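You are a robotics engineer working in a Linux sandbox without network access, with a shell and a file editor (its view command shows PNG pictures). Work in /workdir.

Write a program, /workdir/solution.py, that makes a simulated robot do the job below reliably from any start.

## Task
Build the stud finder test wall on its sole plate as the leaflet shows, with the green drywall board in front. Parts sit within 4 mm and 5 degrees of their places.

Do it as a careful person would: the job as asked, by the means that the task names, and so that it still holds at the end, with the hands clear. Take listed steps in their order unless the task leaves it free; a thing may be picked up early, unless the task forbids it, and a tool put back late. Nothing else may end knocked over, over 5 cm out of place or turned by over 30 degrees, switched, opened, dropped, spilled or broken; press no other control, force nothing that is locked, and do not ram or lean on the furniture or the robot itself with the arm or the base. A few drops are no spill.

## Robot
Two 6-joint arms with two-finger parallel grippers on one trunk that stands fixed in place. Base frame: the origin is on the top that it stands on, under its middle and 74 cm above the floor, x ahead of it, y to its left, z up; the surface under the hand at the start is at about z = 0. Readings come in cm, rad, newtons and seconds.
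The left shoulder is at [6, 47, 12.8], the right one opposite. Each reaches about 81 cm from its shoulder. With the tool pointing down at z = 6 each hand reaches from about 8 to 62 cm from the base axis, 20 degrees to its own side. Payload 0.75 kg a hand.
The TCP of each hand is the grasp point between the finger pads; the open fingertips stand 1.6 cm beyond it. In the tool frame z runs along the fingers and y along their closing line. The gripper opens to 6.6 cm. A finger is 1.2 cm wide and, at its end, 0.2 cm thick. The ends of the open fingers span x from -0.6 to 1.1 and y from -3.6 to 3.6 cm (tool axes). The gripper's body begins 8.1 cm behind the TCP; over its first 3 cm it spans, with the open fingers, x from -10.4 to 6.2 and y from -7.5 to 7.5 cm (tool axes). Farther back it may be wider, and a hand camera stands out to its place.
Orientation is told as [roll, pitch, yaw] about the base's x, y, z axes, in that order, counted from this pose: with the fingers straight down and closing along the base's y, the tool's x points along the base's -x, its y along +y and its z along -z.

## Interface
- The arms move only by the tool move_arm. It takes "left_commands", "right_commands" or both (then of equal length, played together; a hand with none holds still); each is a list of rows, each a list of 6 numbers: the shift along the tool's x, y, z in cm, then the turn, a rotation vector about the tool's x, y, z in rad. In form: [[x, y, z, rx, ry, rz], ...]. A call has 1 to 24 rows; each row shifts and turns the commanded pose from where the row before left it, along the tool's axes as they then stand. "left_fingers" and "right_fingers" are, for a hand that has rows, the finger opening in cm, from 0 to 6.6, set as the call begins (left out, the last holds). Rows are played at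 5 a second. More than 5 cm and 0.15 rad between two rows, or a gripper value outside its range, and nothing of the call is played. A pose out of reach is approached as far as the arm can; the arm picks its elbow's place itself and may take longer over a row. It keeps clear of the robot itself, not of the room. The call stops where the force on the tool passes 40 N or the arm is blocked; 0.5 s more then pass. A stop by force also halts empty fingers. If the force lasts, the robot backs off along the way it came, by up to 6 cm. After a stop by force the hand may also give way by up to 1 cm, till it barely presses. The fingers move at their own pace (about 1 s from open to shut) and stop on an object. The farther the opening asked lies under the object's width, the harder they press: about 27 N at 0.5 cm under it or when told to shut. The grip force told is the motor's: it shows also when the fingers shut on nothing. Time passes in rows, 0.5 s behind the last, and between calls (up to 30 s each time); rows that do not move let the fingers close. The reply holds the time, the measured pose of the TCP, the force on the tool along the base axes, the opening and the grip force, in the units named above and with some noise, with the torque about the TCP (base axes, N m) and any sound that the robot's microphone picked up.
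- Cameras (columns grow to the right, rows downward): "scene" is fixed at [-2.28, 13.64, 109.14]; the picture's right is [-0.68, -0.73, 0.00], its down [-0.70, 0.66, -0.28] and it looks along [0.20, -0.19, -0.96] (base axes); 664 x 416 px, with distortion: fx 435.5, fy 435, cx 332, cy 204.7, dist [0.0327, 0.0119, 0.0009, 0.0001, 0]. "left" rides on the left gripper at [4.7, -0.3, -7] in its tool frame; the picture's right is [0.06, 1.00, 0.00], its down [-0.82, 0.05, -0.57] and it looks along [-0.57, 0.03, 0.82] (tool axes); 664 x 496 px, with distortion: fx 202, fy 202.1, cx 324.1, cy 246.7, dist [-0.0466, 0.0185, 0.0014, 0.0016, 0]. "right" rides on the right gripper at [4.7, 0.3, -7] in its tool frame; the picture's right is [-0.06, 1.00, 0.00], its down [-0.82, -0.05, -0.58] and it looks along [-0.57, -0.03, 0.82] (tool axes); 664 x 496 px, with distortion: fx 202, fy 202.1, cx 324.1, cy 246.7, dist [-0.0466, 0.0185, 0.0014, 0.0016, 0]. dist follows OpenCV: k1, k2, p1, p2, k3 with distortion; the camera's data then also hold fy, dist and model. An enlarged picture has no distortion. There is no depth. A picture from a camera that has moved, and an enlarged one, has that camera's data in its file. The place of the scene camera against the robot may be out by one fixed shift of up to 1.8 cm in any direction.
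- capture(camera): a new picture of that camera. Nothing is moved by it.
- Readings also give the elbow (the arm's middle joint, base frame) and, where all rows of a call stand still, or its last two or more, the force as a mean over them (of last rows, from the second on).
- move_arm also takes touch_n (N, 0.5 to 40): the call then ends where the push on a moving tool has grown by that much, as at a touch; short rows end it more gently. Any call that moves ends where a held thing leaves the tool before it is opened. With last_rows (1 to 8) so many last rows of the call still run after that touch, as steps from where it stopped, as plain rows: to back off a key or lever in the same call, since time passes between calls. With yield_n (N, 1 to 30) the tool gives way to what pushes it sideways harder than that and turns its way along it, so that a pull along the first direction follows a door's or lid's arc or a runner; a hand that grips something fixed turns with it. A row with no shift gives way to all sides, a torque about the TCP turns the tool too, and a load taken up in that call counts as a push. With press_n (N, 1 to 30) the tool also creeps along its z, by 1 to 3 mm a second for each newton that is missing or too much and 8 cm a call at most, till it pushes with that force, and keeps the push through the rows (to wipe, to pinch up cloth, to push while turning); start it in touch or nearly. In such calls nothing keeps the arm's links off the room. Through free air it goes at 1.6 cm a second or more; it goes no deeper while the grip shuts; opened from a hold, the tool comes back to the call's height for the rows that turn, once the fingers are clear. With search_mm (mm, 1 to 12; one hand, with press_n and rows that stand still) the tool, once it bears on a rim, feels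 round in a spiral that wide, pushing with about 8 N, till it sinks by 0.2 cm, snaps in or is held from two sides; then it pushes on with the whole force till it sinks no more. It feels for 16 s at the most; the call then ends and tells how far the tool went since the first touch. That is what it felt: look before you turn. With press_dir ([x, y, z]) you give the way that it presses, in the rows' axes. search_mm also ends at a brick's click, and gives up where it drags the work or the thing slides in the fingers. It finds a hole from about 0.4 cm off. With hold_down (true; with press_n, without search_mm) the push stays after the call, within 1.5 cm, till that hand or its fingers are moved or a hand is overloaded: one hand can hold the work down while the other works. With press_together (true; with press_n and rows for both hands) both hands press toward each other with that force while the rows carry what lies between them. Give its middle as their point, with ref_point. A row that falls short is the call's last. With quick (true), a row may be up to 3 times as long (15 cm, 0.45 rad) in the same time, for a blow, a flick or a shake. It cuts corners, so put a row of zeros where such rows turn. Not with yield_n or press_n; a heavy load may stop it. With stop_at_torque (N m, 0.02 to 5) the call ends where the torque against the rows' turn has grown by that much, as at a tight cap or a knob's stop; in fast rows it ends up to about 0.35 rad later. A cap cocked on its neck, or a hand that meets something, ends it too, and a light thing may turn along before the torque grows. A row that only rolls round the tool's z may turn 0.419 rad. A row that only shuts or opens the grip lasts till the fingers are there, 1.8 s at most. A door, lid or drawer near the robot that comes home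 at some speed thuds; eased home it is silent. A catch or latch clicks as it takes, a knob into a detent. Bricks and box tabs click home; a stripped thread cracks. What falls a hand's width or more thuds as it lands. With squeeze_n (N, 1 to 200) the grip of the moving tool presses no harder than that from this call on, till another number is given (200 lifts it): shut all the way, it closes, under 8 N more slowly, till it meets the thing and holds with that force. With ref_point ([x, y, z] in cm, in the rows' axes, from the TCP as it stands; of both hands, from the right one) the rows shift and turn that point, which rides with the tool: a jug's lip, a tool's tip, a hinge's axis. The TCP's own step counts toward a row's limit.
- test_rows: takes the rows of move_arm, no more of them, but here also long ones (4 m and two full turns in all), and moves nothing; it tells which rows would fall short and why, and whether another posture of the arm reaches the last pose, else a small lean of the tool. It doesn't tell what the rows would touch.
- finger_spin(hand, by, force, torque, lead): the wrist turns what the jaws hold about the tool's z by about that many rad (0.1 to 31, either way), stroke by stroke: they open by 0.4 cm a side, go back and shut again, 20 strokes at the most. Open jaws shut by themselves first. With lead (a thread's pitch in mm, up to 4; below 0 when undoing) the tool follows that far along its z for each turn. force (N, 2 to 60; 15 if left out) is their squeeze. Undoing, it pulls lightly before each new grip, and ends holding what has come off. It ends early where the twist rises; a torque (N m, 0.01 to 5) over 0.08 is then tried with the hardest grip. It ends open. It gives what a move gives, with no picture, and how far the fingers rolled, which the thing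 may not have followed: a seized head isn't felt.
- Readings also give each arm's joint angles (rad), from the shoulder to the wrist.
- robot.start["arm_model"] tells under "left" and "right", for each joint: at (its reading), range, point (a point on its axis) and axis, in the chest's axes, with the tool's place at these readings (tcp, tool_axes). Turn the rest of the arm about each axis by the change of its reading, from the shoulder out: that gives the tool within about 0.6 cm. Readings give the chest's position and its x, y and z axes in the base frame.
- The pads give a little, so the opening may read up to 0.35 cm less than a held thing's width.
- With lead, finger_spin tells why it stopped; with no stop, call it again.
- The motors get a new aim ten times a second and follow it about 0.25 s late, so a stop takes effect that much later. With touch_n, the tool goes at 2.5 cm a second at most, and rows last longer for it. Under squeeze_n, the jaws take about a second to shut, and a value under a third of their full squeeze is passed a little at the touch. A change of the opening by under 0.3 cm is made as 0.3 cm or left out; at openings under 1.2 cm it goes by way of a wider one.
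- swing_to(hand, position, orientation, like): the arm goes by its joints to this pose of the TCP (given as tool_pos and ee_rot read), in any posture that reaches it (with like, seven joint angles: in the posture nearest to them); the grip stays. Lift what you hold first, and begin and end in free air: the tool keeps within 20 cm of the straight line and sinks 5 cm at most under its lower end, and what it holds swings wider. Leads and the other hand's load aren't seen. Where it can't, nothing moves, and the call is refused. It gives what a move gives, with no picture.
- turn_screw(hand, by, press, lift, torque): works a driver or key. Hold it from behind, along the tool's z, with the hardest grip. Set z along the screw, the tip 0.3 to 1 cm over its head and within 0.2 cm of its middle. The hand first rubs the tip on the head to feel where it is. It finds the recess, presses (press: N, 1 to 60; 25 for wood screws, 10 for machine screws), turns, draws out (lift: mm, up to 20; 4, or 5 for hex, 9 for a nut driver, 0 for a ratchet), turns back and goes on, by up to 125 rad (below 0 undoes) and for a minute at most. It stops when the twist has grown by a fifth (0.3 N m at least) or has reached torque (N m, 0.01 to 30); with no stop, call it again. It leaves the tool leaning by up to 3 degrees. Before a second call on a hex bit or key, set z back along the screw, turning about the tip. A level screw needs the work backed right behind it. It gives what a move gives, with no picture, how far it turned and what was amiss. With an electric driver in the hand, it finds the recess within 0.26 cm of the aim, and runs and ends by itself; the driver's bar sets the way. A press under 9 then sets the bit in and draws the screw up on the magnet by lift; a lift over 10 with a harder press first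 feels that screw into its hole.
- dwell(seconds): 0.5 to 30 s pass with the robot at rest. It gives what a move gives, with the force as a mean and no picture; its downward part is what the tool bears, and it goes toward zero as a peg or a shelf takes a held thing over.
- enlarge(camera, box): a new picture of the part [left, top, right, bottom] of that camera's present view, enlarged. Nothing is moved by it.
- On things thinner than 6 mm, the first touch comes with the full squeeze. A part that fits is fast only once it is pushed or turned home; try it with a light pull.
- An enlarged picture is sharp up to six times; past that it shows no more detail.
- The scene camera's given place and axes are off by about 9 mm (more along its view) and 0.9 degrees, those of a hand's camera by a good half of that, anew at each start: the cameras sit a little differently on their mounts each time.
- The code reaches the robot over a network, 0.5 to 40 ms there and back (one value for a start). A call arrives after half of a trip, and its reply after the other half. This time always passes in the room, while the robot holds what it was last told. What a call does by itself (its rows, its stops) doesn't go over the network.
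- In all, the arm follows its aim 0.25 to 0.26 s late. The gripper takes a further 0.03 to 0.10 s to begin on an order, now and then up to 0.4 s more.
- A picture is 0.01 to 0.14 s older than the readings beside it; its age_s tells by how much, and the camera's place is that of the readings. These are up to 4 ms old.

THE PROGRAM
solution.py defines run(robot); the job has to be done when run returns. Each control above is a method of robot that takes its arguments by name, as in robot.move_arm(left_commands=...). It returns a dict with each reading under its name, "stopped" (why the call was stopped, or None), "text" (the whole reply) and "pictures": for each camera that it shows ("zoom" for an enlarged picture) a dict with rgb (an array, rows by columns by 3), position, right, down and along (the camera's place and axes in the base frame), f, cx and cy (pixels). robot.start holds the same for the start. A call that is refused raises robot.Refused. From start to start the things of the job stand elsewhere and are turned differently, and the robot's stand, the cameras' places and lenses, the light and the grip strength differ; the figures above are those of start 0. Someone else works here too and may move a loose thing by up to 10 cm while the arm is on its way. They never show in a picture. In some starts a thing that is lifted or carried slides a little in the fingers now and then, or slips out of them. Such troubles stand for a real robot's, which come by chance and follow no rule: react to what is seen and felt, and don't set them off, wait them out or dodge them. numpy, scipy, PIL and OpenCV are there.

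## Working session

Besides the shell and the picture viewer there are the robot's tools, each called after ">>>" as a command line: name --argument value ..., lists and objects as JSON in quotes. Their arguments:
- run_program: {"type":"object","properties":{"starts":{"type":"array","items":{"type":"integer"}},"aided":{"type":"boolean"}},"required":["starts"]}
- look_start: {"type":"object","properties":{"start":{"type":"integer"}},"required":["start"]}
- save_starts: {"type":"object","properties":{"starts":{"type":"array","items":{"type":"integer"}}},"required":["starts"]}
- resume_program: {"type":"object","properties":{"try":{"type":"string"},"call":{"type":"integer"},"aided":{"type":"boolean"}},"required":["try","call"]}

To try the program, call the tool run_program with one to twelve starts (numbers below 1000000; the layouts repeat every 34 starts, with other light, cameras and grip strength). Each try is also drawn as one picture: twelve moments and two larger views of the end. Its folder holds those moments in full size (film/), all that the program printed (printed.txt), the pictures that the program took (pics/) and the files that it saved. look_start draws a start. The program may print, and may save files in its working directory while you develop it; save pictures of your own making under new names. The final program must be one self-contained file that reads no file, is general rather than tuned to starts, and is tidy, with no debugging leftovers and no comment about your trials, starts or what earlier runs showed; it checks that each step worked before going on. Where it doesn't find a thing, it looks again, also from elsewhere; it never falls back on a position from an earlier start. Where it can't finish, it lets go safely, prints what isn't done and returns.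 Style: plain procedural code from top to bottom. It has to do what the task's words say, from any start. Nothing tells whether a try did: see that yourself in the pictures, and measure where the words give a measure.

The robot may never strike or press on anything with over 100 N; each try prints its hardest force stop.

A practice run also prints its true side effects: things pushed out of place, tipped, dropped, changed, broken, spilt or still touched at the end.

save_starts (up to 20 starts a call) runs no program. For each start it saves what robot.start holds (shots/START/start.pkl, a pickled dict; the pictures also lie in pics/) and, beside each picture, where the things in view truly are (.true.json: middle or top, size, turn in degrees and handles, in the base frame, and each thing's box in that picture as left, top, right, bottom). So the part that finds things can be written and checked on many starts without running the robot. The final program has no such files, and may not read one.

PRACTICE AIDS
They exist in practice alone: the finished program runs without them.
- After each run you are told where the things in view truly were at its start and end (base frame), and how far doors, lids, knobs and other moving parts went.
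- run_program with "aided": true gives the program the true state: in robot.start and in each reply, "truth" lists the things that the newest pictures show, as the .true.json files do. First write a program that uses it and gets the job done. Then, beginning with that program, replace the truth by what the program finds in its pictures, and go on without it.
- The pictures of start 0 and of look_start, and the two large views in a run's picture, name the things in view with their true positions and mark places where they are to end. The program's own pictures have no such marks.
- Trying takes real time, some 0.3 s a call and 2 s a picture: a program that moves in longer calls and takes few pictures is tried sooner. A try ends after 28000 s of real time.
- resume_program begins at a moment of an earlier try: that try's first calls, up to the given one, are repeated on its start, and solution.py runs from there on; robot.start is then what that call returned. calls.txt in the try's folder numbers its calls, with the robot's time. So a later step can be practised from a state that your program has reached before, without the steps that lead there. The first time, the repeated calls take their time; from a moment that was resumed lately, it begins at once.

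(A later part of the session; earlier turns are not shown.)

```bash
cd /workdir && cat src/70_planning.py; cat dev/rp1026.py; cat dev/lib.py; cat dev/debug.py
```

```text
# ---------------------------------------------------------------- planning
# A hold is the tool's pose in a part's frame.  A spot is a pose at which the part rests, with the
# heights above it between which the hand has to work.

def holds(kind, fallen):
    """The ways to take a part between the pads, each with a cost.  Leaning adds to the reach; so
    does a hold near one end, which is a last resort because the part may then tip."""
    height, end, step = {"stud": (9.8, 0, 90), "pipe": (13.8, 0, 15),
                         "plate": (1.15, 9, 180), "board": (12.2, 6, 180)}[kind]
    leans, spots = (-12, 0, 10, 20, 28, 36, 44, 52, 62, 72), [(x, 0) for x in ticks(end, 3)]
    if fallen:
        leans, spots, step = range(-132, 133, 12), [(0, 0), (0, -3.5), (0, -7)], max(step, 90)
    ways = list(itertools.product(spots, range(0, 360, step), leans))
    poses = [flat(x, 0, height + z, yaw * DEG) @ spin(1, -lean * DEG) @ DOWN @ shift(*-PAD)
             for (x, z), yaw, lean in ways]
    costs = [np.hypot(x, z) / 5 + 2 * (0 < abs(x) == end) + (min(abs(lean), 72) / 42) ** 2
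             for (x, z), _, lean in ways]
    return np.array(poses), np.array(costs)


def width_in(shape, hold):
    half = shape["boxes"][0][1]
    return 2 * half[int(abs(hold[1, 1]) > 0.7)]


def spread_for(world, name, width):
    """How wide the fingers open to take a part: narrowly if it is in the wall."""
    thing = world["things"][name]
    ease = 2.6 if distance_from_wall(world, thing) > 0 else EASE[thing["shape"]["kind"]]
    return min(WIDE_OPEN, width + ease)


def strain(arm, T):
    """A cost for tool poses that grows near the joints' limits; infinite out of reach."""
    q = joints_for(arm, T)
    spare = np.minimum(q - LOWEST, HIGHEST - q)
    spare = np.concatenate([spare, gap_to_base(arm, q)[..., None] / 8], -1)
    cost = 2 * np.exp(-spare / 0.1).sum(-1) + 0.2 * q[..., 3] ** 2 + 0.03 * q[..., 5] ** 2
    free = (spare.min(-1) > 0.04) & (gap_to_wall(arm, q) > 0.3)
    return np.where(free, cost + np.exp((0.6 - q[..., 2]) / 0.25), np.inf)


def crowding(arm, T, points, boxes):
    """A cost for a tool pose that grows as the hand nears the boxes."""
    q, tips = joints_for(arm, T), points[:, 2] > -2.6
    gaps = clearance(arm, q, points[tips], boxes), clearance(arm, q, points[~tips], boxes)
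    if gaps[0] < -0.7 or gaps[1] < -0.3:
        return np.inf
    return max(0, 0.9 - gaps[0]) ** 2 + 0.5 * max(0, 2.0 - gaps[1]) ** 3


def within_reach(world, hand, T):
    """Ask the robot whether it would take the tool to T, and a little nearer to that arm's base."""
    arm = world["arms"][hand]
    nearer = from_bearings(hand, bearings(hand, T) - (0, 0.8, 0, 0, 0, 0))
    goals = joints_for(arm, np.array([T, nearer]))
    q = goals[0 if np.isnan(goals[1]).any() else 1]
    rows = rows_of(hand, np.linspace(arm["aim"], q - droop(q), 9))
    return "last pose" not in ask(world, "test_rows", **{hand + "_commands": rows})["text"]


def seats(world, name):
    """Where a part is to sit in the wall: every pose that will do."""
    seat = world["things"]["sole plate"]["T"] @ shift(*world["places"][name])
    yaws = {"stud": (0, 180), "pipe": range(0, 360, 15)}.get(kit()[name]["kind"], (0,))
    return [seat @ spin(2, yaw * DEG) for yaw in yaws]


def sits(world, name):
    """Whether a part, as last seen, is in its place with a margin."""
    thing = world["things"][name]
    middle = shift(*thing["shape"]["boxes"][0][0])
    errors = np.array([untwist(inverse(seat @ middle) @ thing["T"] @ middle)
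                       for seat in seats(world, name)])
    errors[:, 5] *= thing["shape"]["kind"] != "pipe"
    sizes = np.linalg.norm(errors.reshape(-1, 2, 3), axis=2)
    return bool((sizes < (0.3, 3.5 * DEG)).all(1).any())


def through_hole(world, name, seat):
    """A pipe's seat, tipped to pass through its hole in the top plate as that now lies."""
    plate = inverse(seat) @ world["things"]["top plate"]["T"]
    hole = apply(plate, (world["places"][name][0], 0, 1.8))
    return seat @ pose(turn(*np.cross((0, 0, 1), unit(hole))))


def laid_flat(thing):
    """The pose of a fallen part flat on its lowest side, with its middle on the z axis."""
    (middle, half), rise = thing["shape"]["boxes"][0], thing["T"][2, :3]
    up = np.sign(rise) * (abs(rise) == abs(rise).max())
    lying = pose(turn(*np.cross(up, (0, 0, np.pi / 2))), (0, 0, abs(up) @ half))
    return lying @ shift(*np.negative(middle))


def relays(world, name):
    """Free places on the table where a part can be set down to be taken anew."""
    thing = world["things"][name]
    shape, kind = thing["shape"], thing["shape"]["kind"]
    yaws = {"stud": range(0, 180, 30), "plate": range(0, 360, 20)}.get(kind, ())
    turned = [spin(2, yaw * DEG) for yaw in yaws]
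    if not upright(thing):
        turned += [spin(2, yaw * DEG) @ laid_flat(thing) for yaw in range(0, 360, 30)]
    if not turned:
        return []
    poses = grid(turned, np.arange(12, 46, 3), ticks(40, 4))
    points = apply(poses, surface(shape["boxes"][:1], 4))
    points[..., 2] = 1.5
    others = [other for key, other in world["things"].items() if key != name]
    boxes = solids(others + room(world)[1:])
    gaps = np.array([distances(boxes, footprint).min() for footprint in points])
    return list(poses[gaps > (2.0 if kind == "plate" else 3.5)])


def plan(world, name):
    """The cost, hand, hold and spot of a part's next move, and whether that spot is its seat."""
    thing = world["things"][name]
    shape, kind = thing["shape"], thing["shape"]["kind"]
    poses, costs = holds(kind, not upright(thing))
    ends = seats(world, name)
    spots = np.array([thing["T"]] + ends + relays(world, name))
    low, high = np.zeros(len(spots)), np.full(len(spots), 6.0)
    low[1:1 + len(ends)], high[1:1 + len(ends)] = RELEASE[kind], GATES[kind][0] + 2.5
    ways = list(itertools.product(HANDS, poses))
    reaches = np.array([grid([np.eye(4)], [0], [0], heights) @ spots for heights in (low, high)])
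    table = np.array([strain(world["arms"][hand], reaches @ hold).mean(0) for hand, hold in ways])
    table += np.tile(costs, 2)[:, None] / 2
    if kind == "pipe":
        table[np.tile(apply(poses, [PAD])[:, 0, 2] < WALL_TOP - FLOOR, 2), 1:1 + len(ends)] = np.inf
    for failed_hand, failed in world["failures"].get(name, []):
        apart = np.linalg.norm((poses - failed)[:, :3] * (2, 2, 2, 0.25), axis=(1, 2))
        table[[hand == failed_hand for hand, _ in ways], 0] += 0.7 * np.exp(-apart ** 2 / 2)
    checked, scenes = np.zeros(table.shape, bool), {}
    while True:
        first = table[:, :1] + table
        second = table + table[:, 1:1 + len(ends)].min(1, keepdims=True)
        total = first.min(0) + second.min(0) + 2.0
        total[0], total[1:1 + len(ends)] = np.inf, first.min(0)[1:1 + len(ends)]
        spot = total.argmin()
        if np.isinf(total[spot]):
            return np.inf, None
        way, then = first[:, spot].argmin(), second[:, spot].argmin()
        steps = [(way, 0), (way, spot)]
        if spot > len(ends):
            steps += [(then, spot), (then, 1 + table[then, 1:1 + len(ends)].argmin())]
        if all(checked[step] for step in steps):
            hand, hold = ways[way]
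            barred = [j for j in (0, spot)
                      if not all(within_reach(world, hand, T @ hold) for T in reaches[:, j])]
            if not barred:
                return total[spot], (hand, hold, spots[spot], spot <= len(ends))
            table[way, barred] = np.inf
        for i, j in [step for step in steps if not checked[step]]:
            hand, hold = ways[i]
            width = width_in(shape, hold)
            key = hand, width + 1.0 if 0 < j <= len(ends) else spread_for(world, name, width)
            if key not in scenes:
                scenes[key] = outline_of_hand(world, *key), obstacles(world, hand, [name])
            points, boxes = scenes[key]
            tool = raised(spots[j], low[j]) @ hold
            table[i, j] += crowding(world["arms"][hand], tool, points, boxes)
            palm = points[points[:, 2] < -4.1]
            if distances(solids([dict(thing, T=inverse(hold))]), palm).min() < 0.7:
                table[i] = np.inf
            checked[i, j] = True


def choose(world, name):
    """The best plan for a part; either end of a fallen pipe may become its top."""
    thing = world["things"][name]
    poses, plans = [thing["T"]], []
    if thing["shape"]["kind"] == "pipe" and not upright(thing):
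        poses.append(thing["T"] @ shift(0, 0, 15.8) @ spin(0, np.pi))
    for T in poses:
        thing["T"] = T
        plans.append((*plan(world, name), T))
    cost, move, thing["T"] = min(plans, key=lambda entry: entry[0])
    if np.isinf(cost):
        raise Trouble(f"no way to bring the {name} to its place")
    return move


def foot_of(shape):
    """The corners of a part's underside; for a pipe, which may turn freely, its middle."""
    half = shape["boxes"][0][1]
    return rectangle(0, 0, 0, 2 * half[0], 2 * half[1]) * (shape["kind"] != "pipe")


def corners_of(thing):
    return apply(thing["T"], surface(thing["shape"]["boxes"], 99))


def wall_of(world, name=None):
    """What stands of the wall, and one more thing."""
    return {key: thing for key, thing in world["things"].items()
            if key in (name, "sole plate") or thing.get("seated")}


def insight(view, thing, wall, blockers):
    """What a view would tell of a thing's pose against the wall, as an inverse covariance."""
    known = []
    for group in ([thing], wall):
        rows = []
        for member in group:
            others = [other for other in wall + [thing] if other is not member] + blockers
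            _, X, along = edges_in_view(view, member, others)
            slope = np.c_[-along[:, 1], along[:, 0]] / X[:, 2:]
            T = inverse(thing["T"]) @ camera_of(view)
            gradient = np.c_[slope, -(slope * X[:, :2]).sum(1) / X[:, 2]] @ T[:3, :3].T
            rows.append(np.c_[gradient, np.cross(apply(T, X), gradient)])
        known.append(np.vstack(rows).T @ np.vstack(rows) * 150 ** 2 + 1e-3 * np.eye(6))
    return known[0] @ np.linalg.solve(known[0] + known[1], known[1])


def vantages(world, hand, name, T):
    """Poses, best first, from which the free hand sees how a part at T stands to the wall."""
    arm, holder = world["arms"][hand], world["arms"][OTHER[hand]]
    thing, wall = dict(world["things"][name], T=T), list(wall_of(world).values())
    wall = [member for member in wall if member is not world["things"][name]]
    blockers = [other for key, other in world["things"].items() if key not in wall_of(world, name)]
    known, solid_arm = np.diag(1 / np.square([0.3] * 3 + [2 * DEG] * 3)), []
    if thing.get("hand"):
        view = dict(blank_view(holder), T=T @ inverse(thing["grip"]))
        known = known + insight(view, thing, wall, blockers)
        q = joints_for(holder, view["T"])
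        solid_arm = arm_solids(holder, None if np.isnan(q).any() else q)
    work = T[:3, 3] + (0, 0, 2)
    toward = np.arctan2(*(SHOULDERS[hand] - work)[1::-1])
    poses = []
    for azimuth, elevation, distance, below in itertools.product(
            toward + ticks(80 * DEG, 16 * DEG), (22, 34, 48), (25, 32, 41), (12, 35, 55)):
        facing = spin(2, azimuth + np.pi) @ spin(1, (elevation - 90) * DEG) @ DOWN
        eye = work - distance * facing[:3, 2]
        poses.append(shift(*eye) @ facing @ spin(1, below * DEG) @ shift(*-arm["mount"][:3, 3]))
    poses = np.array(poses)
    away = np.linalg.norm(poses[:, :3, 3] - tool_of(arm)[:3, 3], axis=1)
    costs = strain(arm, poses) / 2 + away / 150
    view, points = blank_view(arm), outline_of_hand(world, hand, WIDE_OPEN)
    clutter = solid(shift(*world["things"]["sole plate"]["T"][:3, 3]), (24, 99, -99, 99, 0, 13))
    boxes = obstacles(world, hand, more=solid_arm + [thing, clutter])
    levers = np.array([np.c_[np.eye(3), np.cross(np.eye(3), p).T][:2]
                       for p in foot_of(thing["shape"])])
    for i in np.flatnonzero(costs < 2.5):
        if poses[i, 2, 3] < 9 or clearance(arm, joints_for(arm, poses[i]), points, boxes) < 4.5:
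            costs[i] = np.inf
            continue
        gained = insight(dict(view, T=poses[i]), thing, wall, blockers + solid_arm)
        doubts = levers @ np.linalg.inv(known + gained) @ np.swapaxes(levers, 1, 2)
        costs[i] += np.log(np.trace(doubts, axis1=1, axis2=2).max()) - 9
    return poses[np.argsort(costs)[:np.sum(costs < 0)]]
import lib
from lib import *
D='/workdir/runs/027_start1026'; name='plywood board'
def setup():
    f=[f for f in sorted(glob.glob('/workdir/runs/028_start1026/snap/*_part.pkl')) if pickle.load(open(f,'rb'))[2]==name][0]
    w,_=load_snap(f); w['robot']=Replay(D,0); return w
st=start(0); TOLD={h:inverse(read_tool(st,h))@camera_pose(st['pictures'][h]) for h in HANDS}
def at(w,n,hands,opening):
    fs=w['robot'].fs; i=[int(f.split('/')[-1].split('_')[0]) for f in fs].index(n); w['robot'].p=i
    for k,h in enumerate(hands):
        a=w['arms'][h]; take_reading(a,solve(h,camT(loadpic(fs[i+k]))@inverse(TOLD[h]))); a['opening']=opening if h=='right' else 6.6
    t=w['things'][name]
    if t.get('hand'): t['T']=tool_of(w['arms']['right'])@t['grip']
def rel(w):
    t=w['things'][name]; E=inverse(seats(w,name)[0])@t['T']; return 'foot %s lean %s m %d/%d'%(E[:3,3],E[:2,2]/DEG,t['matched'],t['seen'])
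def replay(upto=999,quiet=False):
    w=setup(); hand,hold,spot,last=choose(w,name); V=[]
    for n,o,r in((536,6.6,2.4),(539,6.6,.8),(543,3.5,.8),(545,3.5,.8)):
        at(w,n,['right'],o); lib.sight(w,'right',name,r); t=w['things'][name]
        if not quiet: print(n,middle_of(t),t['matched'],t['seen'],'pad at',apply(inverse(t['T'])@tool_of(w['arms']['right']),PAD))
    t.update(hand='right',hold=hold,grip=inverse(hold),width=.85)
    for n,hs,af in((551,['right'],True),(556,HANDS,True),(559,HANDS,False),(564,HANDS,False),(567,HANDS,False),(574,HANDS,True)):
        if n==574: t=w['things'][name]; t.pop('hand'); t['T']=spot
        at(w,n,hs,.85 if n<574 else 1.35)
        if n==upto: return w
        lib.watch(w,name,hs,af)
        if not quiet: print(n,rel(w),'pad at',apply(inverse(w['things'][name]['grip']),PAD))
    return w
if __name__=='__main__': replay()
import sys,glob,pickle,json,time
sys.path.insert(0,'/workdir/dev')
for _f in sorted(glob.glob('/workdir/src/*.py')): exec(compile(open(_f).read(),_f,'exec'))
from mont import mont
np.set_printoptions(precision=2,suppress=True,linewidth=200)
def loadlog(f):
    L=pickle.load(open(f,'rb'))
    for d in L:
        for p in d.get('pics',{}).values(): p['rgb']=cv2.imdecode(np.frombuffer(p['rgb'],np.uint8),1)[:,:,::-1].copy()
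    return L
def loadpic(f):
    c=json.load(open(f[:-4]+'.json')); c['rgb']=cv2.imread(f)[:,:,::-1].copy(); return c
def camT(c):
    U,_,V=np.linalg.svd(np.stack([c['right'],c['down'],c['along']],1)); return pose(U@V,c['position'])
def toolT(r,h): return pose(Rotation.from_euler('xyz',r[h+'_ee_rot']).as_matrix()@np.diag([-1.,1,-1]),r[h+'_tool_pos'])
def overlay(view,things,s=2,box=None,blockers=()):
    im=view['image'].clip(0,255).astype(np.uint8)[:,:,::-1].copy(); im[view['depth']==0]//=2; im[view['depth']==0]+=np.uint8((40,0,0))
    im=cv2.resize(im,None,fx=s,fy=s,interpolation=cv2.INTER_CUBIC)
    for t in things:
        f=find_edges(view,t,[o for o in things if o is not t]+list(blockers),2*view.get('zoom',1))
        if not f: continue
        e,w,P,g=edge_errors(view,t,f,1.)
        for u,ok in zip((pixel_of(view,P)+.5)*s-.5,(w>.02)&(abs(e)<.8*view.get('zoom',1))):
            cv2.circle(im,(int(u[0]*16),int(u[1]*16)),int(10+3*s),(0,255,0) if ok else (0,0,255),-1,cv2.LINE_AA,4)
    if box is not None: im=im[int(box[1]*s):int(box[3]*s),int(box[0]*s):int(box[2]*s)]
    return im
def truth(s): return json.load(open(f'/workdir/shots/{s}/pics/000_scene.true.json'))['things']
def start(s): return pickle.load(open(f'/workdir/shots/{s}/start.pkl','rb'))
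SOLES=pickle.load(open('/workdir/dev/soles.pkl','rb'))
def true_things(s):
    out={}; k=0
    for t in truth(s%34):
        n=t['name']; c=t['centre']; y=t['yaw']*DEG; z=t['foot_top_z'][0]
        if n=='pine stud': k+=1; out[f'pine stud {k}']=dict(shape=stud_shape('pine'),T=flat(c[0],c[1],0,y))
        elif n=='steel stud': out[n]=dict(shape=stud_shape('steel'),T=flat(c[0],c[1],0,y))
        elif n=='top plate': out[n]=dict(shape=plate_shape(),T=flat(c[0],c[1],0,y))
        elif n=='copper pipe': out[n]=dict(shape=pipe_shape('copper',.8,.68),T=flat(c[0],c[1],.6,y))
        elif n=='white pipe': out[n]=dict(shape=pipe_shape('white',1.225,1.),T=flat(c[0],c[1],.6,y))
        elif n=='blue conduit': out[n]=dict(shape=pipe_shape('blue',.8,.62),T=flat(c[0],c[1],.6,y))
        elif n=='drywall board': out[n]=dict(shape=board_shape('green'),T=flat(c[0],c[1],.8,y))
        elif n=='plywood board': out[n]=dict(shape=board_shape('plywood'),T=flat(c[0],c[1],.8,y))
        elif 'leaflet' in n: out['leaflet']=dict(shape=leaflet_shape(),T=flat(c[0],c[1],0,y))
    out['sole plate']=dict(shape=sole_shape(),T=flat(*SOLES[s%34],0,-90*DEG))
    return out
def pics_of(d): return sorted([f for f in glob.glob(d+'/pics/*.png') if '/000_' not in f],key=lambda f:int(f.split('/')[-1].split('_')[0]))
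class Replay:
    class Refused(Exception): pass
    def __init__(s,d,p): s.fs=pics_of(d); s.p=p
    def test_rows(s,**k): return dict(text='')
    def capture(s,camera): s.p+=1; return dict(pictures={camera:loadpic(s.fs[s.p-1])})
    def enlarge(s,camera,box): s.p+=1; return dict(pictures={'zoom':loadpic(s.fs[s.p-1])})
def load_snap(f):
    d=f.split('/snap/')[0]; w,p,ex=pickle.load(open(f,'rb')); K=dict(kit(),**{'sole plate':sole_shape()})
    for n,t in list(w['things'].items())+list(w.get('last seen',{}).items()):
        if n in K: t['shape']=K[n]
    for h,a in w['arms'].items(): a['picture']['rgb']=np.zeros((496,664,3),np.uint8)
    for h,a in w['arms'].items(): a.setdefault('wall',max(ELBOW_ROOM,BENCH+SIDE[h]*w['things']['sole plate']['T'][1,3]) if 'sole plate' in w['things'] else ELBOW_ROOM)
    w.setdefault('failures',{}); w['robot']=Replay(d,p); return w,ex


# ================================================================ development hooks
import pickle, time, traceback, copy, os
np.set_printoptions(precision=2, suppress=True, linewidth=200)
DBG = dict(calls=0, pics=0, log=None, truth={}, moves=[], t0=time.time(), world=None, n=0, base=0)

def say(*a):
    if DBG["log"] is None: DBG["log"] = open("log.txt", "w")
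    print("[%d p%d]" % (DBG["calls"] + DBG["base"], DBG["pics"]), *a, file=DBG["log"], flush=True)

class Spy:
    def __init__(s, robot): s.r = robot; s.start = robot.start; s.Refused = robot.Refused
    def __getattr__(s, k):
        def f(**kw):
            r = getattr(s.r, k)(**kw); DBG["calls"] += 1; DBG["pics"] += len(r.get("pictures") or {})
            if "left_wrist_force" in r: DBG["force"] = {h: np.array(r[h + "_wrist_force"]) for h in HANDS}
            if r.get("stopped"): say("STOPPED", k, r["stopped"])
            t = r.get("text", "")
            if k == "test_rows" and "short" in t: say("TEST", t[:250])
            for line in t.split("\n"):
                if k != "test_rows" and any(x in line.lower() for x in ("sound", "thud", "short", "click", "heard")): say("TEXT", line[:200])
            if r.get("truth"): DBG["truth"] = r["truth"]
            return r
        return f

def snapshot(world, tag, extra=None):
    w = {k: v for k, v in world.items() if k != "robot"}
    w["arms"] = {h: dict(a, picture=dict(a.get("picture", {}), rgb=None)) for h, a in world["arms"].items()}
    for k in ("things", "last seen"): w[k] = {n: (dict(t, shape=None) if n in KITNAMES else t) for n, t in world[k].items()}
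    os.makedirs("snap", exist_ok=True)
    pickle.dump((w, DBG["pics"], extra), open("snap/%04d_%s.pkl" % (DBG["calls"] + DBG["base"], tag), "wb"))
KITNAMES = list(kit()) + ["sole plate"]

def rel(world, name):
    t = world["things"][name]; seat = world["things"]["sole plate"]["T"] @ shift(*world["places"][name])
    E = inverse(seat) @ t["T"]; s = "foot %s lean %s" % (E[:3, 3], E[:2, 2] / DEG)
    if t["shape"]["kind"] != "pipe": s += " yaw %.1f" % ((yaw_of(E) / DEG + 90) % 180 - 90)
    return s

def true_of(world, name):
    t = world["things"][name]; c = apply(t["T"], (0, 0, {"stud": 6.65}.get(t["shape"]["kind"], t["shape"]["boxes"][0][0][2])))
    tr = DBG["truth"]; tr = tr["things"] if isinstance(tr, dict) and "things" in tr else tr
    k = [x for x in tr if x["name"] == name.rstrip(" 12")]
    if not k: return ""
    x = min(k, key=lambda x: np.linalg.norm(c - x["centre"]))
    return "| true %s est-true %s tilt %s" % (np.array(x["centre"]), c - x["centre"], x.get("tilt"))

def hook(fn, before=None, after=None):
    old = globals()[fn]
    def new(*a, **k):
        if before: before(*a, **k)
        try: r = old(*a, **k)
        except Trouble as e:
            say("TROUBLE in", fn, e); raise
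        if after: after(r, *a, **k)
        return r
    globals()[fn] = new

def _watch_after(r, world, name, hands=HANDS, afresh=False):
    t = world["things"][name]; so = world["things"]["sole plate"]
    g = ""
    if t.get("hand") and DBG.get("grip") is not None:
        d = untwist(shift(*-PAD) @ t["grip"] @ inverse(DBG["grip"]) @ shift(*PAD)); g = "dgrip %s %s" % (d[:3], np.round(d[3:] / DEG, 1))
    say(" watch" + ("*" if afresh else " ") + str(len(hands)), rel(world, name), "m %d/%d sole %d/%d" % (t["matched"], t["seen"], so["matched"], so["seen"]), g, true_of(world, name))
def _watch_before(world, name, *a, **k):
    snapshot(world, "watch", ((name,) + a, k)); DBG["grip"] = world["things"][name].get("grip")
def _sight_before(world, hand, name, reach):
    snapshot(world, "sight", (hand, name, reach)); DBG["old"] = world["things"][name]["T"]; DBG["oldtool"] = tool_of(world["arms"][hand])
def _sight_after(r, world, hand, name, reach):
    t = world["things"][name]; d = apply(inverse(tool_of(world["arms"][hand])), middle_of(t)) - apply(inverse(DBG["oldtool"]), middle_of(dict(t, T=DBG["old"])))
    say(" sight moved", d, "m %d/%d" % (t["matched"], t["seen"]), true_of(world, name))
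def _steer_before(*a, **k): DBG["c0"] = DBG["calls"]
def _after(tag):
    def f(r, world, name, T, *a, **k):
        t = world["things"][name]; seat = world["things"]["sole plate"]["T"] @ shift(*world["places"][name])
        say(" %s %.2f (%d)" % (tag, T[2, 3] - seat[2, 3], DBG["calls"] - DBG["c0"]), rel(world, name), "Fz %.0f" % DBG["force"][t["hand"]][2])
    return f
def _play_after(r, world, hand, aims, opening=None, **k):
    a = world["arms"][hand]; DBG["moves"].append((DBG["calls"], hand, np.array(aims), a["q"], a["play"], DBG["force"][hand]))
def _dip_before(*a, **k): DBG["c0"] = DBG["calls"]; DBG["dips"] = DBG.get("dips", 0) + 1
hook("watch", _watch_before, _watch_after)
hook("sight", _sight_before, _sight_after)
hook("steer", _steer_before, _after("steer"))
hook("dip", _dip_before, _after("dip"))
hook("play", None, _play_after)
hook("choose", None, lambda r, world, name: say("CHOOSE", name, r[0], "lean %.0f" % np.degrees(np.arccos(-r[1][2, 2])), "pad", apply(r[1], PAD), "to", r[2][:3, 3], r[3], "t=%.0f" % (time.time() - DBG["t0"])))
hook("pick", None, lambda r, world, name, hand, hold: say("PICK opening %.2f" % world["arms"][hand]["opening"]))
hook("post", None, lambda r, world, hand, name, T: say(" post", hand, "eye-work", apply(inverse(world["things"]["sole plate"]["T"]) @ tool_of(world["arms"][hand]), world["arms"][hand]["mount"][:3, 3]) - world["places"][name]))
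hook("enter", lambda *a: DBG.update(dips=0, p0=DBG["pics"]), lambda r, world, name, seat, gate: say("ENTERED", name, gate, "dips", DBG["dips"], "pics", DBG["pics"] - DBG["p0"]))
hook("put_back", lambda world, name: say("PUT BACK", name))
def _stock_before(world): DBG.update(world=world); snapshot(world, "stock")
hook("take_stock", _stock_before, lambda r, world: say("STOCK", {n: tuple(np.round(middle_of(t), 1).tolist()) + (round(float(t.get("evidence", 0)), 1),) for n, t in world["things"].items() if n in kit() and not t.get("seated")}))
hook("fit_part", lambda world, name: snapshot(world, "part", name), lambda r, world, name: say("SEATED", name, rel(world, name), true_of(world, name)))
_run = run
def run(robot):
    try: _run(Spy(robot))
    except Exception:
        say(traceback.format_exc()); print(traceback.format_exc()[-400:])
    say("END t=%.0f" % (time.time() - DBG["t0"]))
    pickle.dump(DBG["moves"], open("moves.pkl", "wb"))
_route = route
def route(world, hand, goal, opening, gap):
    try: return _route(world, hand, goal, opening, gap)
    except Trouble:
        a = world["arms"][hand]; b, p = obstacles(world, hand), outline_of_hand(world, hand, opening); q = joints_for(a, goal)
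        say("ROUTE", hand, bearings(hand, tool_of(a)), bearings(hand, goal), a["q"], q, "gaps", clearance(a, a["q"], p, b), None if np.isnan(q).any() else clearance(a, q, p, b)); snapshot(world, "route", (hand, goal, opening)); raise
```

```bash
cd /workdir && cat src/60_seeing.py | sed -n 1,336p
```

```text
# ---------------------------------------------------------------- finding things

def camera_pose(picture):
    left, _, right = np.linalg.svd(np.stack([picture[k] for k in ("right", "down", "along")], 1))
    return pose(left @ right, picture["position"])


def calibrate_mount(world, hand):
    """Find where the hand's camera sits against the fingers, which it always has in view."""
    arm = world["arms"][hand]
    rest(world, hand, 8)
    picture = ask(world, "capture", camera=hand)["pictures"][hand]
    told = inverse(links(hand, arm["q"])[2]) @ camera_pose(picture)
    view = new_view(picture, hand, np.eye(4), 1e-10 * np.eye(6), told)
    shape = fingers_shape(arm["opening"])
    poses = grid([np.eye(4)], ticks(1.4, 0.2), ticks(1.4, 0.2), ticks(1.8, 0.2))
    fingers = dict(shape=shape, hand=hand, grip=poses[scores([view], shape, poses, 3).argmax()])
    fit([view], {"fingers": fingers}, {"fingers": [0.5] * 3 + [0.4 * DEG] * 3}, (8, 5, 3, 2))
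    arm.update(mount=inverse(fingers["grip"]) @ told, picture=picture)


def blank_view(arm):
    """A view that only tells what the hand's camera would have in sight."""
    view = new_view(arm["picture"], arm["hand"], tool_of(arm), None, arm["mount"])
    mask_fingers(view, arm["opening"])
    return view


def view_from(arm, picture):
    """The view of a picture just taken."""
    view = dict(new_view(picture, arm["hand"], None, None, arm["mount"]), q=arm["q"])
    mask_fingers(view, arm["opening"])
    expect(arm, view)
    return view


def look(world, hand):
    return view_from(world["arms"][hand], ask(world, "capture", camera=hand)["pictures"][hand])


def look_closely(world, hand, points):
    """An enlarged view of the part of the picture that holds the points."""
    arm = world["arms"][hand]
    whole = blank_view(arm)
    size = np.array(whole["depth"].shape[::-1])
    pixels = pixel_of(whole, points).clip(0, size)
    half = size * np.clip((np.ptp(pixels, axis=0) / size).max() + 0.05, 1 / 4, 1) / 2
    middle = np.clip((pixels.min(0) + pixels.max(0)) / 2, half, size - half)
    box = np.int32(np.r_[middle - half, middle + half]).tolist()
    return view_from(arm, ask(world, "enlarge", camera=hand, box=box)["pictures"]["zoom"])


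def agreement(thing):
    """The share of a thing's edge samples that the last fit matched."""
    return thing["matched"] / (thing["seen"] + 6)


def upright(thing):
    return thing["T"][2, 2] > np.cos(15 * DEG)


def merit(*things):
    return sum(1.5 * thing["matched"] - 0.5 * thing["seen"] for thing in things)


def resting_spread(thing):
    """How far off a rough guess at a loose thing may be, in its own frame."""
    kind, rise = thing["shape"]["kind"], abs(thing["T"][2, :3])
    propped = rise.max() < np.cos(2 * DEG) and (kind == "plate" or not upright(thing))
    height, tilt = (0.6, 4 * DEG) if propped else (0.03, 1e-4)
    spread = np.r_[np.where(rise > 0.7, height, 1.5), np.where(rise > 0.7, 10 * DEG, tilt)]
    if upright(thing) and kind in ("pipe", "board"):
        spread[3:5] = 4 * DEG, 4 * DEG if kind == "pipe" else 0.2 * DEG
    return spread


def sole_in(view, xs, ys, yaws):
    """Search one view for the sole plate."""
    shape = sole_shape()
    poses = grid([flat(0, 0, 0, yaw) for yaw in yaws], xs, ys)
    trials = []
    for i in np.argsort(-scores([view], shape, poses, 3, 60))[:4]:
        sole, copy = dict(shape=shape, T=poses[i]), dict(view)
        fit([copy], {"sole": sole}, {"sole": [9, 9, 1e-3, 1e-4, 1e-4, 0.5]}, (8, 5, 3, 2))
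        trials.append(dict(sole, relative=inverse(sole["T"]) @ copy["T"]))
    best = max(trials, key=lambda sole: sole["matched"])
    return best if best["matched"] > 130 and agreement(best) > 0.7 else None


def find_sole(world, views):
    """Settle where the sole plate is, and let it correct the arms and their views."""
    sightings = [None] * len(views)
    for i in list(range(len(views))) * 2:
        found = [sole["T"] for sole in sightings if sole]
        if found and not sightings[i]:
            x, y = found[0][:2, 3]
            sightings[i] = sole_in(views[i], x + ticks(9, 0.8), y + ticks(9, 0.8),
                                   yaw_of(found[0]) + ticks(15 * DEG, 5 * DEG))
        elif not found:
            sightings[i] = sole_in(views[i], np.arange(12, 50, 0.9), ticks(35, 0.9),
                                   ticks(48 * DEG, 6 * DEG) - 90 * DEG)
    means = [np.mean([sole["T"] for sole, view in zip(sightings, views)
                      if sole and view["hand"] == hand] or np.nan, axis=0) for hand in HANDS]
    if any(np.isnan(mean).any() for mean in means):
        return False
    mean = np.mean(means, axis=0)
    sole = dict(shape=sole_shape(), T=flat(*mean[:3, 3], yaw_of(mean)))
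    world["things"]["sole plate"] = sole
    now = {hand: arm["q"] for hand, arm in world["arms"].items()}
    for view, sighting in sorted(zip(views, sightings), key=lambda pair: not pair[1]):
        arm = world["arms"][view["hand"]]
        take_reading(arm, view["q"])
        expect(arm, view)
        if sighting:
            view["T"] = sole["T"] @ sighting["relative"]
            fit([view], {"sole plate": sole}, {}, (3, 2))
            learn(arm, view)
            view["prior"], view["cov"] = view["T"], view["fitted"]
    for hand, arm in world["arms"].items():
        take_reading(arm, now[hand])
        arm["wall"] = max(ELBOW_ROOM, BENCH + SIDE[hand] * sole["T"][1, 3])
    return True


def stances(shape):
    """The ways in which a thing may stand, turned all round, with its middle on the z axis."""
    middle, half = shape["boxes"][0]
    ways = {"stud": [(np.eye(4), half[2], 90, 15)],
            "plate": [(np.eye(4), half[2], 180, 6)],
            "pipe": [(spin(1, tilt * DEG), half[2] + 0.6, 180, step)
                     for tilt, step in ((0, 360), (4, 60), (8, 36))],
            "board": [(spin(0, tilt * DEG), middle[2] + 0.8, 90, 6) for tilt in (-7, 0, 7)],
            "leaflet": [(np.eye(4), half[2], 48, 4)]}[shape["kind"]]
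    return [flat(0, 0, height, (yaw - 90) * DEG) @ T @ shift(*np.negative(middle))
            for T, height, reach, step in ways for yaw in np.arange(-reach, reach, step)]


def sprawls(shape):
    """The ways in which a fallen part may lie: on the table, on a block, or propped on one."""
    (middle, half), along_x = shape["boxes"][0], spin(1, 90 * DEG)
    sides = {"stud": [along_x, along_x @ spin(2, 90 * DEG)], "pipe": [along_x],
             "plate": [np.eye(4)], "board": [spin(0, 90 * DEG)]}[shape["kind"]]
    poses, step = [], 10 if shape["kind"] == "stud" else 6
    for side, (prop, slope) in itertools.product(sides, ((0, 0), (3, 0), (1.6, 1), (2.5, 1))):
        height = abs(side[2, :3]) @ half + prop
        lying = spin(1, slope * np.arcsin(prop / max(half))) @ side @ shift(*np.negative(middle))
        poses += [flat(0, 0, height, yaw * DEG) @ lying
                  for yaw in range(0, 360 if slope else 180, step)]
    return poses


def reversals(thing):
    """The poses with which the plate or a lying stud is easily confused: end for end."""
    kind, T = thing["shape"]["kind"], thing["T"]
    if kind == "stud" and not upright(thing):
        axis = int(abs(T[2, 1]) > 0.7)
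        return [T @ shift(0, 0, length) @ spin(axis, np.pi) for length in (SHOULDER_Z, 13.3)]
    return [T @ spin(2, np.pi)] if kind == "plate" else []


def middle_of(thing):
    return apply(thing["T"], thing["shape"]["boxes"][0][0])


def sketches(shape, height, fallen):
    """Rough likenesses of a thing at the origin: its colour, and the sides of a slim one."""
    kind, half, none = shape["kind"], shape["boxes"][0][1], (0, 0, 0)
    slim = kind in ("stud", "pipe", "plate")
    cores = [np.outer((0.6, 0.9, 1.2, 1.5, 1.8), (0, 0, height))]
    if kind == "leaflet":
        cores = [rectangle(0, 0, 13, 4, 20)]
    elif kind == "plate" or slim and fallen:
        rod = np.outer(np.linspace(-0.6, 0.6, 7), (max(half), 0, 0))
        cores = [apply(flat(0, 0, height + prop, yaw * DEG), rod)
                 for yaw in range(0, 180, 15) for prop in (0, 2.2)[:1 + fallen]]
    sides = [[line(core[0], core[-1], none, none, 1.5, 0, radius) for radius in (-half[1], half[1])]
             for core in cores]
    return [dict(colour=shape["colour"], skin=np.c_[core, np.zeros_like(core)],
                 edges=np.vstack(lines) if slim else np.zeros((0, 14)))
            for core, lines in zip(cores, sides)]


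def evidence(views, thing):
    """How strongly the views bear out a thing that has been fitted to them, even if half hidden."""
    each = [scores([view], thing["shape"], thing["T"][None], 1.5)[0] for view in views]
    bonus = 3 * max(0, thing["matched"] / (thing["seen"] + 60) - 0.7)
    plain = max(each) + bonus / 4 > 0.13 and agreement(thing) > 0.42
    return (np.maximum(each, -0.1).sum() + max(each) + bonus) * plain


def trial_at(views, shape, T, others):
    """A loose thing fitted to the views, starting out at T; it cannot be where another thing is."""
    thing, (middle, half) = dict(shape=shape, T=T), shape["boxes"][0]
    thing["spread"] = resting_spread(thing)
    fit([dict(view) for view in views], {"it": thing}, {"it": thing["spread"]}, (4, 3, 2), others)
    along = np.where(np.equal(half, max(half)), half, 0) * (not upright(thing))
    core = apply(thing["T"], middle + np.outer((-0.8, 0, 0.8), along))
    parts = solids([other for other in others if "kind" in other["shape"]])
    free = distances(parts, core).min() > 0.2
    return dict(thing, evidence=evidence(views, thing) * free)


def likely_spots(views, name, height, around, fallen, others):
    """Free places on the table, those first where the views show something like the thing."""
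    xs, ys = np.arange(-12, 66, 0.7), ticks(72, 0.7)
    if name == "leaflet":
        xs, ys = np.arange(30, 70, 1.6), ticks(50, 1.6)
    elif around is not None:
        xs, ys = around[0] + ticks(13, 0.7), around[1] + ticks(13, 0.7)
    spots = grid([np.eye(4)], xs, ys)
    middles = spots[:, :3, 3] + (0, 0, height + 0.5 + 3 * fallen)
    spots = spots[distances(solids(others), middles) > 0.3]
    likeness = [scores(views, sketch, spots, 4, floor=-0.15)
                for sketch in sketches(kit()[name], height, fallen)]
    return spots[np.argsort(-np.max(likeness, axis=0))]


def search(views, name, around, fallen, others):
    """The likeliest matches for a thing in views: around a place, or anywhere within reach."""
    shape = kit()[name]
    turned = sprawls(shape) if fallen else stances(shape)
    height = apply(turned[0], shape["boxes"][0][0])[2]
    spots = likely_spots(views, name, height, around, fallen, others)
    spots = spots[:300 if fallen else min(1500, 30000 // len(turned))]
    poses = (spots[:, None] @ np.array(turned)).reshape(-1, 4, 4)
    score = scores(views, shape, poses, 2.5, 50, -0.1)
    middles, trials = apply(poses, [shape["boxes"][0][0]])[:, 0], []
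    for _ in range(3):
        best = score.argmax()
        score[np.linalg.norm(middles - middles[best], axis=1) < 3] = -np.inf
        pivot = shift(*middles[best])
        turns = [pivot @ spin(2, yaw * DEG) @ inverse(pivot) @ poses[best]
                 for yaw in (-6, -2, 0, 2, 6)]
        near = grid(turns, ticks(0.7, 0.3), ticks(0.7, 0.3))
        start = near[scores(views, shape, near, 1.5).argmax()]
        trials.append(trial_at(views, shape, start, others))
    best = max(trials, key=lambda trial: trial["evidence"] + agreement(trial))
    guesses = reversals(best)
    if agreement(best) < 0.8:
        cov = np.diag(np.minimum(best["spread"], np.repeat((0.5, 4 * DEG), 3)) ** 2)
        guesses = [T @ best_guess(views, shape, cov, lambda moves: T @ moves)
                   for T in [best["T"]] + guesses]
    return trials + [trial_at(views, shape, T, others) for T in guesses]


def remember(world, name, thing):
    """Note where a loose thing is, and the block or stand that holds it upright."""
    things, kind = world["things"], thing["shape"]["kind"]
    things[name] = thing
    if kind in ("pipe", "board") and upright(thing) and distance_from_wall(world, thing) > 0:
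        length, width = (3.2, 3.2) if kind == "pipe" else (8.3, 2.8)
        things[name + " holder"] = solid(flat(*thing["T"][:2, 3], 0, yaw_of(thing["T"])),
                                         (-length, length, -width, width, 0, 3))


def distance_from_wall(world, thing):
    """How far a thing's middle is beside the sole plate."""
    sole = world["things"]["sole plate"]
    middle = apply(inverse(sole["T"]), middle_of(thing))
    return (abs(middle) - sole["shape"]["boxes"][0][1])[:2].max()


def tour(world, stations):
    """Views of the table from both hands."""
    views = []
    for hand in HANDS:
        for place in stations:
            try:
                travel(world, hand, station(hand, *place), WIDE_OPEN, gap=1.3)
            except Trouble:
                continue
            views.append(look(world, hand))
        park(world, hand)
    return views


def confirm(world, name, views, last):
    """Look for a thing where it was last or, if that was over its place, in the opening below."""
    things, guesses = world["things"], [(last["T"], resting_spread(last))]
    if name != "leaflet" and distance_from_wall(world, last) < 0 and "places" in world:
        seat = min(seats(world, name), key=lambda seat: abs(wrap(yaw_of(seat) - yaw_of(last["T"]))))
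        guesses = [(seat, SNUG_SPREAD), (last["T"], SEAT_SPREAD),
                   (raised(seat, GATES[last["shape"]["kind"]][-1]), SEAT_SPREAD)]
    elif name in world["failures"]:
        return None
    trials = []
    for T, spread in guesses:
        thing = dict(shape=last["shape"], T=T, spread=spread)
        copies = [dict(view) for view in views]
        fit(copies, {name: thing}, {name: spread}, (4, 3, 2), things.values())
        if evidence(views, thing) > 0.9 or agreement(thing) > 0.8:
            trials.append(thing)
    return max(trials, key=lambda thing: agreement(thing) + 0.06 * (thing["spread"] is SNUG_SPREAD),
               default=None)


def hunt(world, name, views, last):
    """Search for a thing: first around where it was last, and lying down if it may have fallen."""
    others = [thing for key, thing in world["things"].items() if name not in key]
    screens = [thing for thing in others if thing["shape"].get("kind") != "leaflet"]
    views = [behind(view, screens) for view in views]
    trials = [trial_at(views, last["shape"], last["T"], others)] if last else []
    falls = (False, True) if last and name != "leaflet" else (False,)
    for around, fallen in itertools.product((middle_of(last), None) if last else (None,), falls):
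        trials += [trial for trial in search(views, name, around, fallen, others)
                   if trial["evidence"] > 0.9 or not fallen]
        best = max(trials, key=lambda trial: trial["evidence"])
        if best["evidence"] > (1.6 if name in world["failures"] else 0.9):
            break
    return best if best["evidence"] > 0.6 else None


def take_stock(world):
    """Look over the table, from more places if need be, till every loose thing is found."""
    things, last, views = world["things"], world["last seen"], []
    for hand in HANDS:
        park(world, hand)
    for name in kit():
        if name in things and not things[name].get("seated"):
            last[name] = things.pop(name)
    for stations in ROUNDS:
        views += tour(world, stations)
        if "sole plate" not in things and not find_sole(world, views):
            continue
        for finder, name in itertools.product((confirm, hunt), kit()):
            if name in things or finder is confirm and name not in last:
                continue
            thing = finder(world, name, views, last.get(name))
            if thing and name != "leaflet":
                fit(views, {name: thing}, {name: thing["spread"]}, (4, 3, 2), things.values())
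                for view in views:
                    view["prior"], view["cov"] = view["T"], view["fitted"]
            if thing:
                remember(world, name, thing)
        if all(name in things for name in kit()):
            return
```

```bash
cd /workdir && ls runs/027_start1026/ && ls runs/027_start1026/pics | head -8 && ls runs/027_start1026/pics/*.png | tail -24 && cat dev/mont.py && cat dev/rw.py
```

```text
calls.txt
film
film.png
pics
printed.txt
solution.py
000_left.json
000_left.png
000_right.json
000_right.png
000_scene.json
000_scene.png
006_left.json
006_left.png
runs/027_start1026/pics/557_zoom.png
runs/027_start1026/pics/559_zoom.png
runs/027_start1026/pics/560_zoom.png
runs/027_start1026/pics/564_zoom.png
runs/027_start1026/pics/565_zoom.png
runs/027_start1026/pics/567_zoom.png
runs/027_start1026/pics/568_zoom.png
runs/027_start1026/pics/574_zoom.png
runs/027_start1026/pics/575_zoom.png
runs/027_start1026/pics/587_right.png
runs/027_start1026/pics/589_right.png
runs/027_start1026/pics/592_right.png
runs/027_start1026/pics/595_right.png
runs/027_start1026/pics/604_zoom.png
runs/027_start1026/pics/608_zoom.png
runs/027_start1026/pics/609_zoom.png
runs/027_start1026/pics/611_zoom.png
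runs/027_start1026/pics/612_zoom.png
runs/027_start1026/pics/618_zoom.png
runs/027_start1026/pics/619_zoom.png
runs/027_start1026/pics/621_zoom.png
runs/027_start1026/pics/622_zoom.png
runs/027_start1026/pics/627_zoom.png
runs/027_start1026/pics/628_zoom.png
import sys,cv2,numpy as np
def mont(ims,cols,scale=1.0,labels=None):
    h=max(i.shape[0] for i in ims); w=max(i.shape[1] for i in ims)
    rows=(len(ims)+cols-1)//cols
    M=np.zeros((rows*h,cols*w,3),np.uint8)
    for k,i in enumerate(ims):
        i=i.copy()
        if labels: cv2.putText(i,str(labels[k]),(4,18),0,0.55,(0,255,255),2)
        M[k//cols*h:k//cols*h+i.shape[0],k%cols*w:k%cols*w+i.shape[1]]=i
    if scale!=1: M=cv2.resize(M,None,fx=scale,fy=scale,interpolation=cv2.INTER_AREA if scale<1 else cv2.INTER_CUBIC)
    return M
if __name__=='__main__':
    out=sys.argv[1]; cols=int(sys.argv[2]); sc=float(sys.argv[3]); fs=sys.argv[4:]
    cv2.imwrite(out,mont([cv2.imread(f) for f in fs],cols,sc,[f[-28:] for f in fs]))
import lib,os
from lib import *
def rewatch(f,old=False):
    w,ex=load_snap(f); S=w['things']['sole plate']['T']
    if old:
        for n,t in w['things'].items():
            if t.get('seated'):
                E=inverse(S)@t['T']; E[:2,3]*=.9895; E[2,3]=FLOOR+(SHOULDER_Z if n=='top plate' else 0); t['T']=S@E
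    V=[]; R=[]; name=ex[0][0]; r0=lib.refit
    def refit(*a):
        r=r0(*a); R.append(r); t=r[1][name]; E=inverse(S@shift(*w['places'][name]))@t['T']
        print('   trial',t['matched'],t['seen'],merit(*r[1].values()),E[:3,3],E[:2,2]/DEG); return r
    lib.refit=refit; t0=time.time()
    try: lib.watch(w,*ex[0],**(dict(afresh=True) if old else ex[1]))
    except Trouble as e: print(e)
    lib.refit=r0; print('%.1fs'%(time.time()-t0))
    v,wall=[r for r in R if np.allclose(r[1][name]["T"],w["things"][name]["T"])][-1] if not os.environ.get("BEST") else max(R,key=lambda r:merit(*r[1].values()))
    return w,v,wall
if __name__=='__main__':
    ims=[]
    for a in sys.argv[2:]:
        w,vs,T=rewatch(glob.glob('/workdir/runs/%s/snap/%04d_watch.pkl'%(sys.argv[1],int(a)))[0],sys.argv[1].startswith('012'))
        print({k:(int(t['matched']),t['seen']) for k,t in T.items()})
        ims+=[overlay(v,list(T.values()),1.5) for v in vs]
    cv2.imwrite('/tmp/m1.png',mont(ims,2,1/1.3))
```

```bash
cd /workdir && P=runs/027_start1026/pics; python dev/mont.py /tmp/m1.png 3 0.9 $P/545_right.png $P/551_zoom.png $P/556_zoom.png $P/557_zoom.png $P/564_zoom.png $P/565_zoom.png $P/567_zoom.png $P/574_zoom.png $P/575_zoom.png; sed -n '530,580p' runs/027_start1026/calls.txt | cut -c1-170
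```

```text
530 946.7 s move_arm
531 952.1 s move_arm
532 954.0 s move_arm
533 954.2 s test_rows
534 954.3 s test_rows
535 954.3 s test_rows
536 954.4 s test_rows
537 959.5 s move_arm
538 959.6 s capture
539 962.1 s move_arm
540 962.1 s capture
541 963.9 s move_arm
542 965.7 s move_arm
543 965.7 s capture
544 968.0 s move_arm
545 968.9 s move_arm
546 969.0 s capture
547 970.4 s move_arm
548 972.7 s move_arm
549 975.3 s move_arm
550 979.0 s move_arm
551 982.4 s move_arm
552 987.2 s move_arm
553 989.5 s move_arm
554 989.6 s enlarge
555 992.8 s move_arm
556 995.3 s move_arm
557 1002.2 s move_arm
558 1002.2 s enlarge
559 1002.4 s enlarge
560 1007.4 s move_arm
561 1007.5 s enlarge
562 1007.6 s enlarge
563 1010.6 s move_arm
564 1011.7 s move_arm
565 1012.7 s move_arm
566 1013.6 s move_arm
567 1014.5 s move_arm
568 1014.6 s enlarge
569 1014.8 s enlarge
570 1017.6 s move_arm
571 1017.7 s enlarge
572 1017.8 s enlarge
573 1021.1 s move_arm
574 1022.9 s move_arm
575 1025.6 s move_arm
576 1027.3 s move_arm
577 1027.4 s enlarge
578 1027.5 s enlarge
579 1031.2 s swing_to
580 1036.5 s move_arm
```

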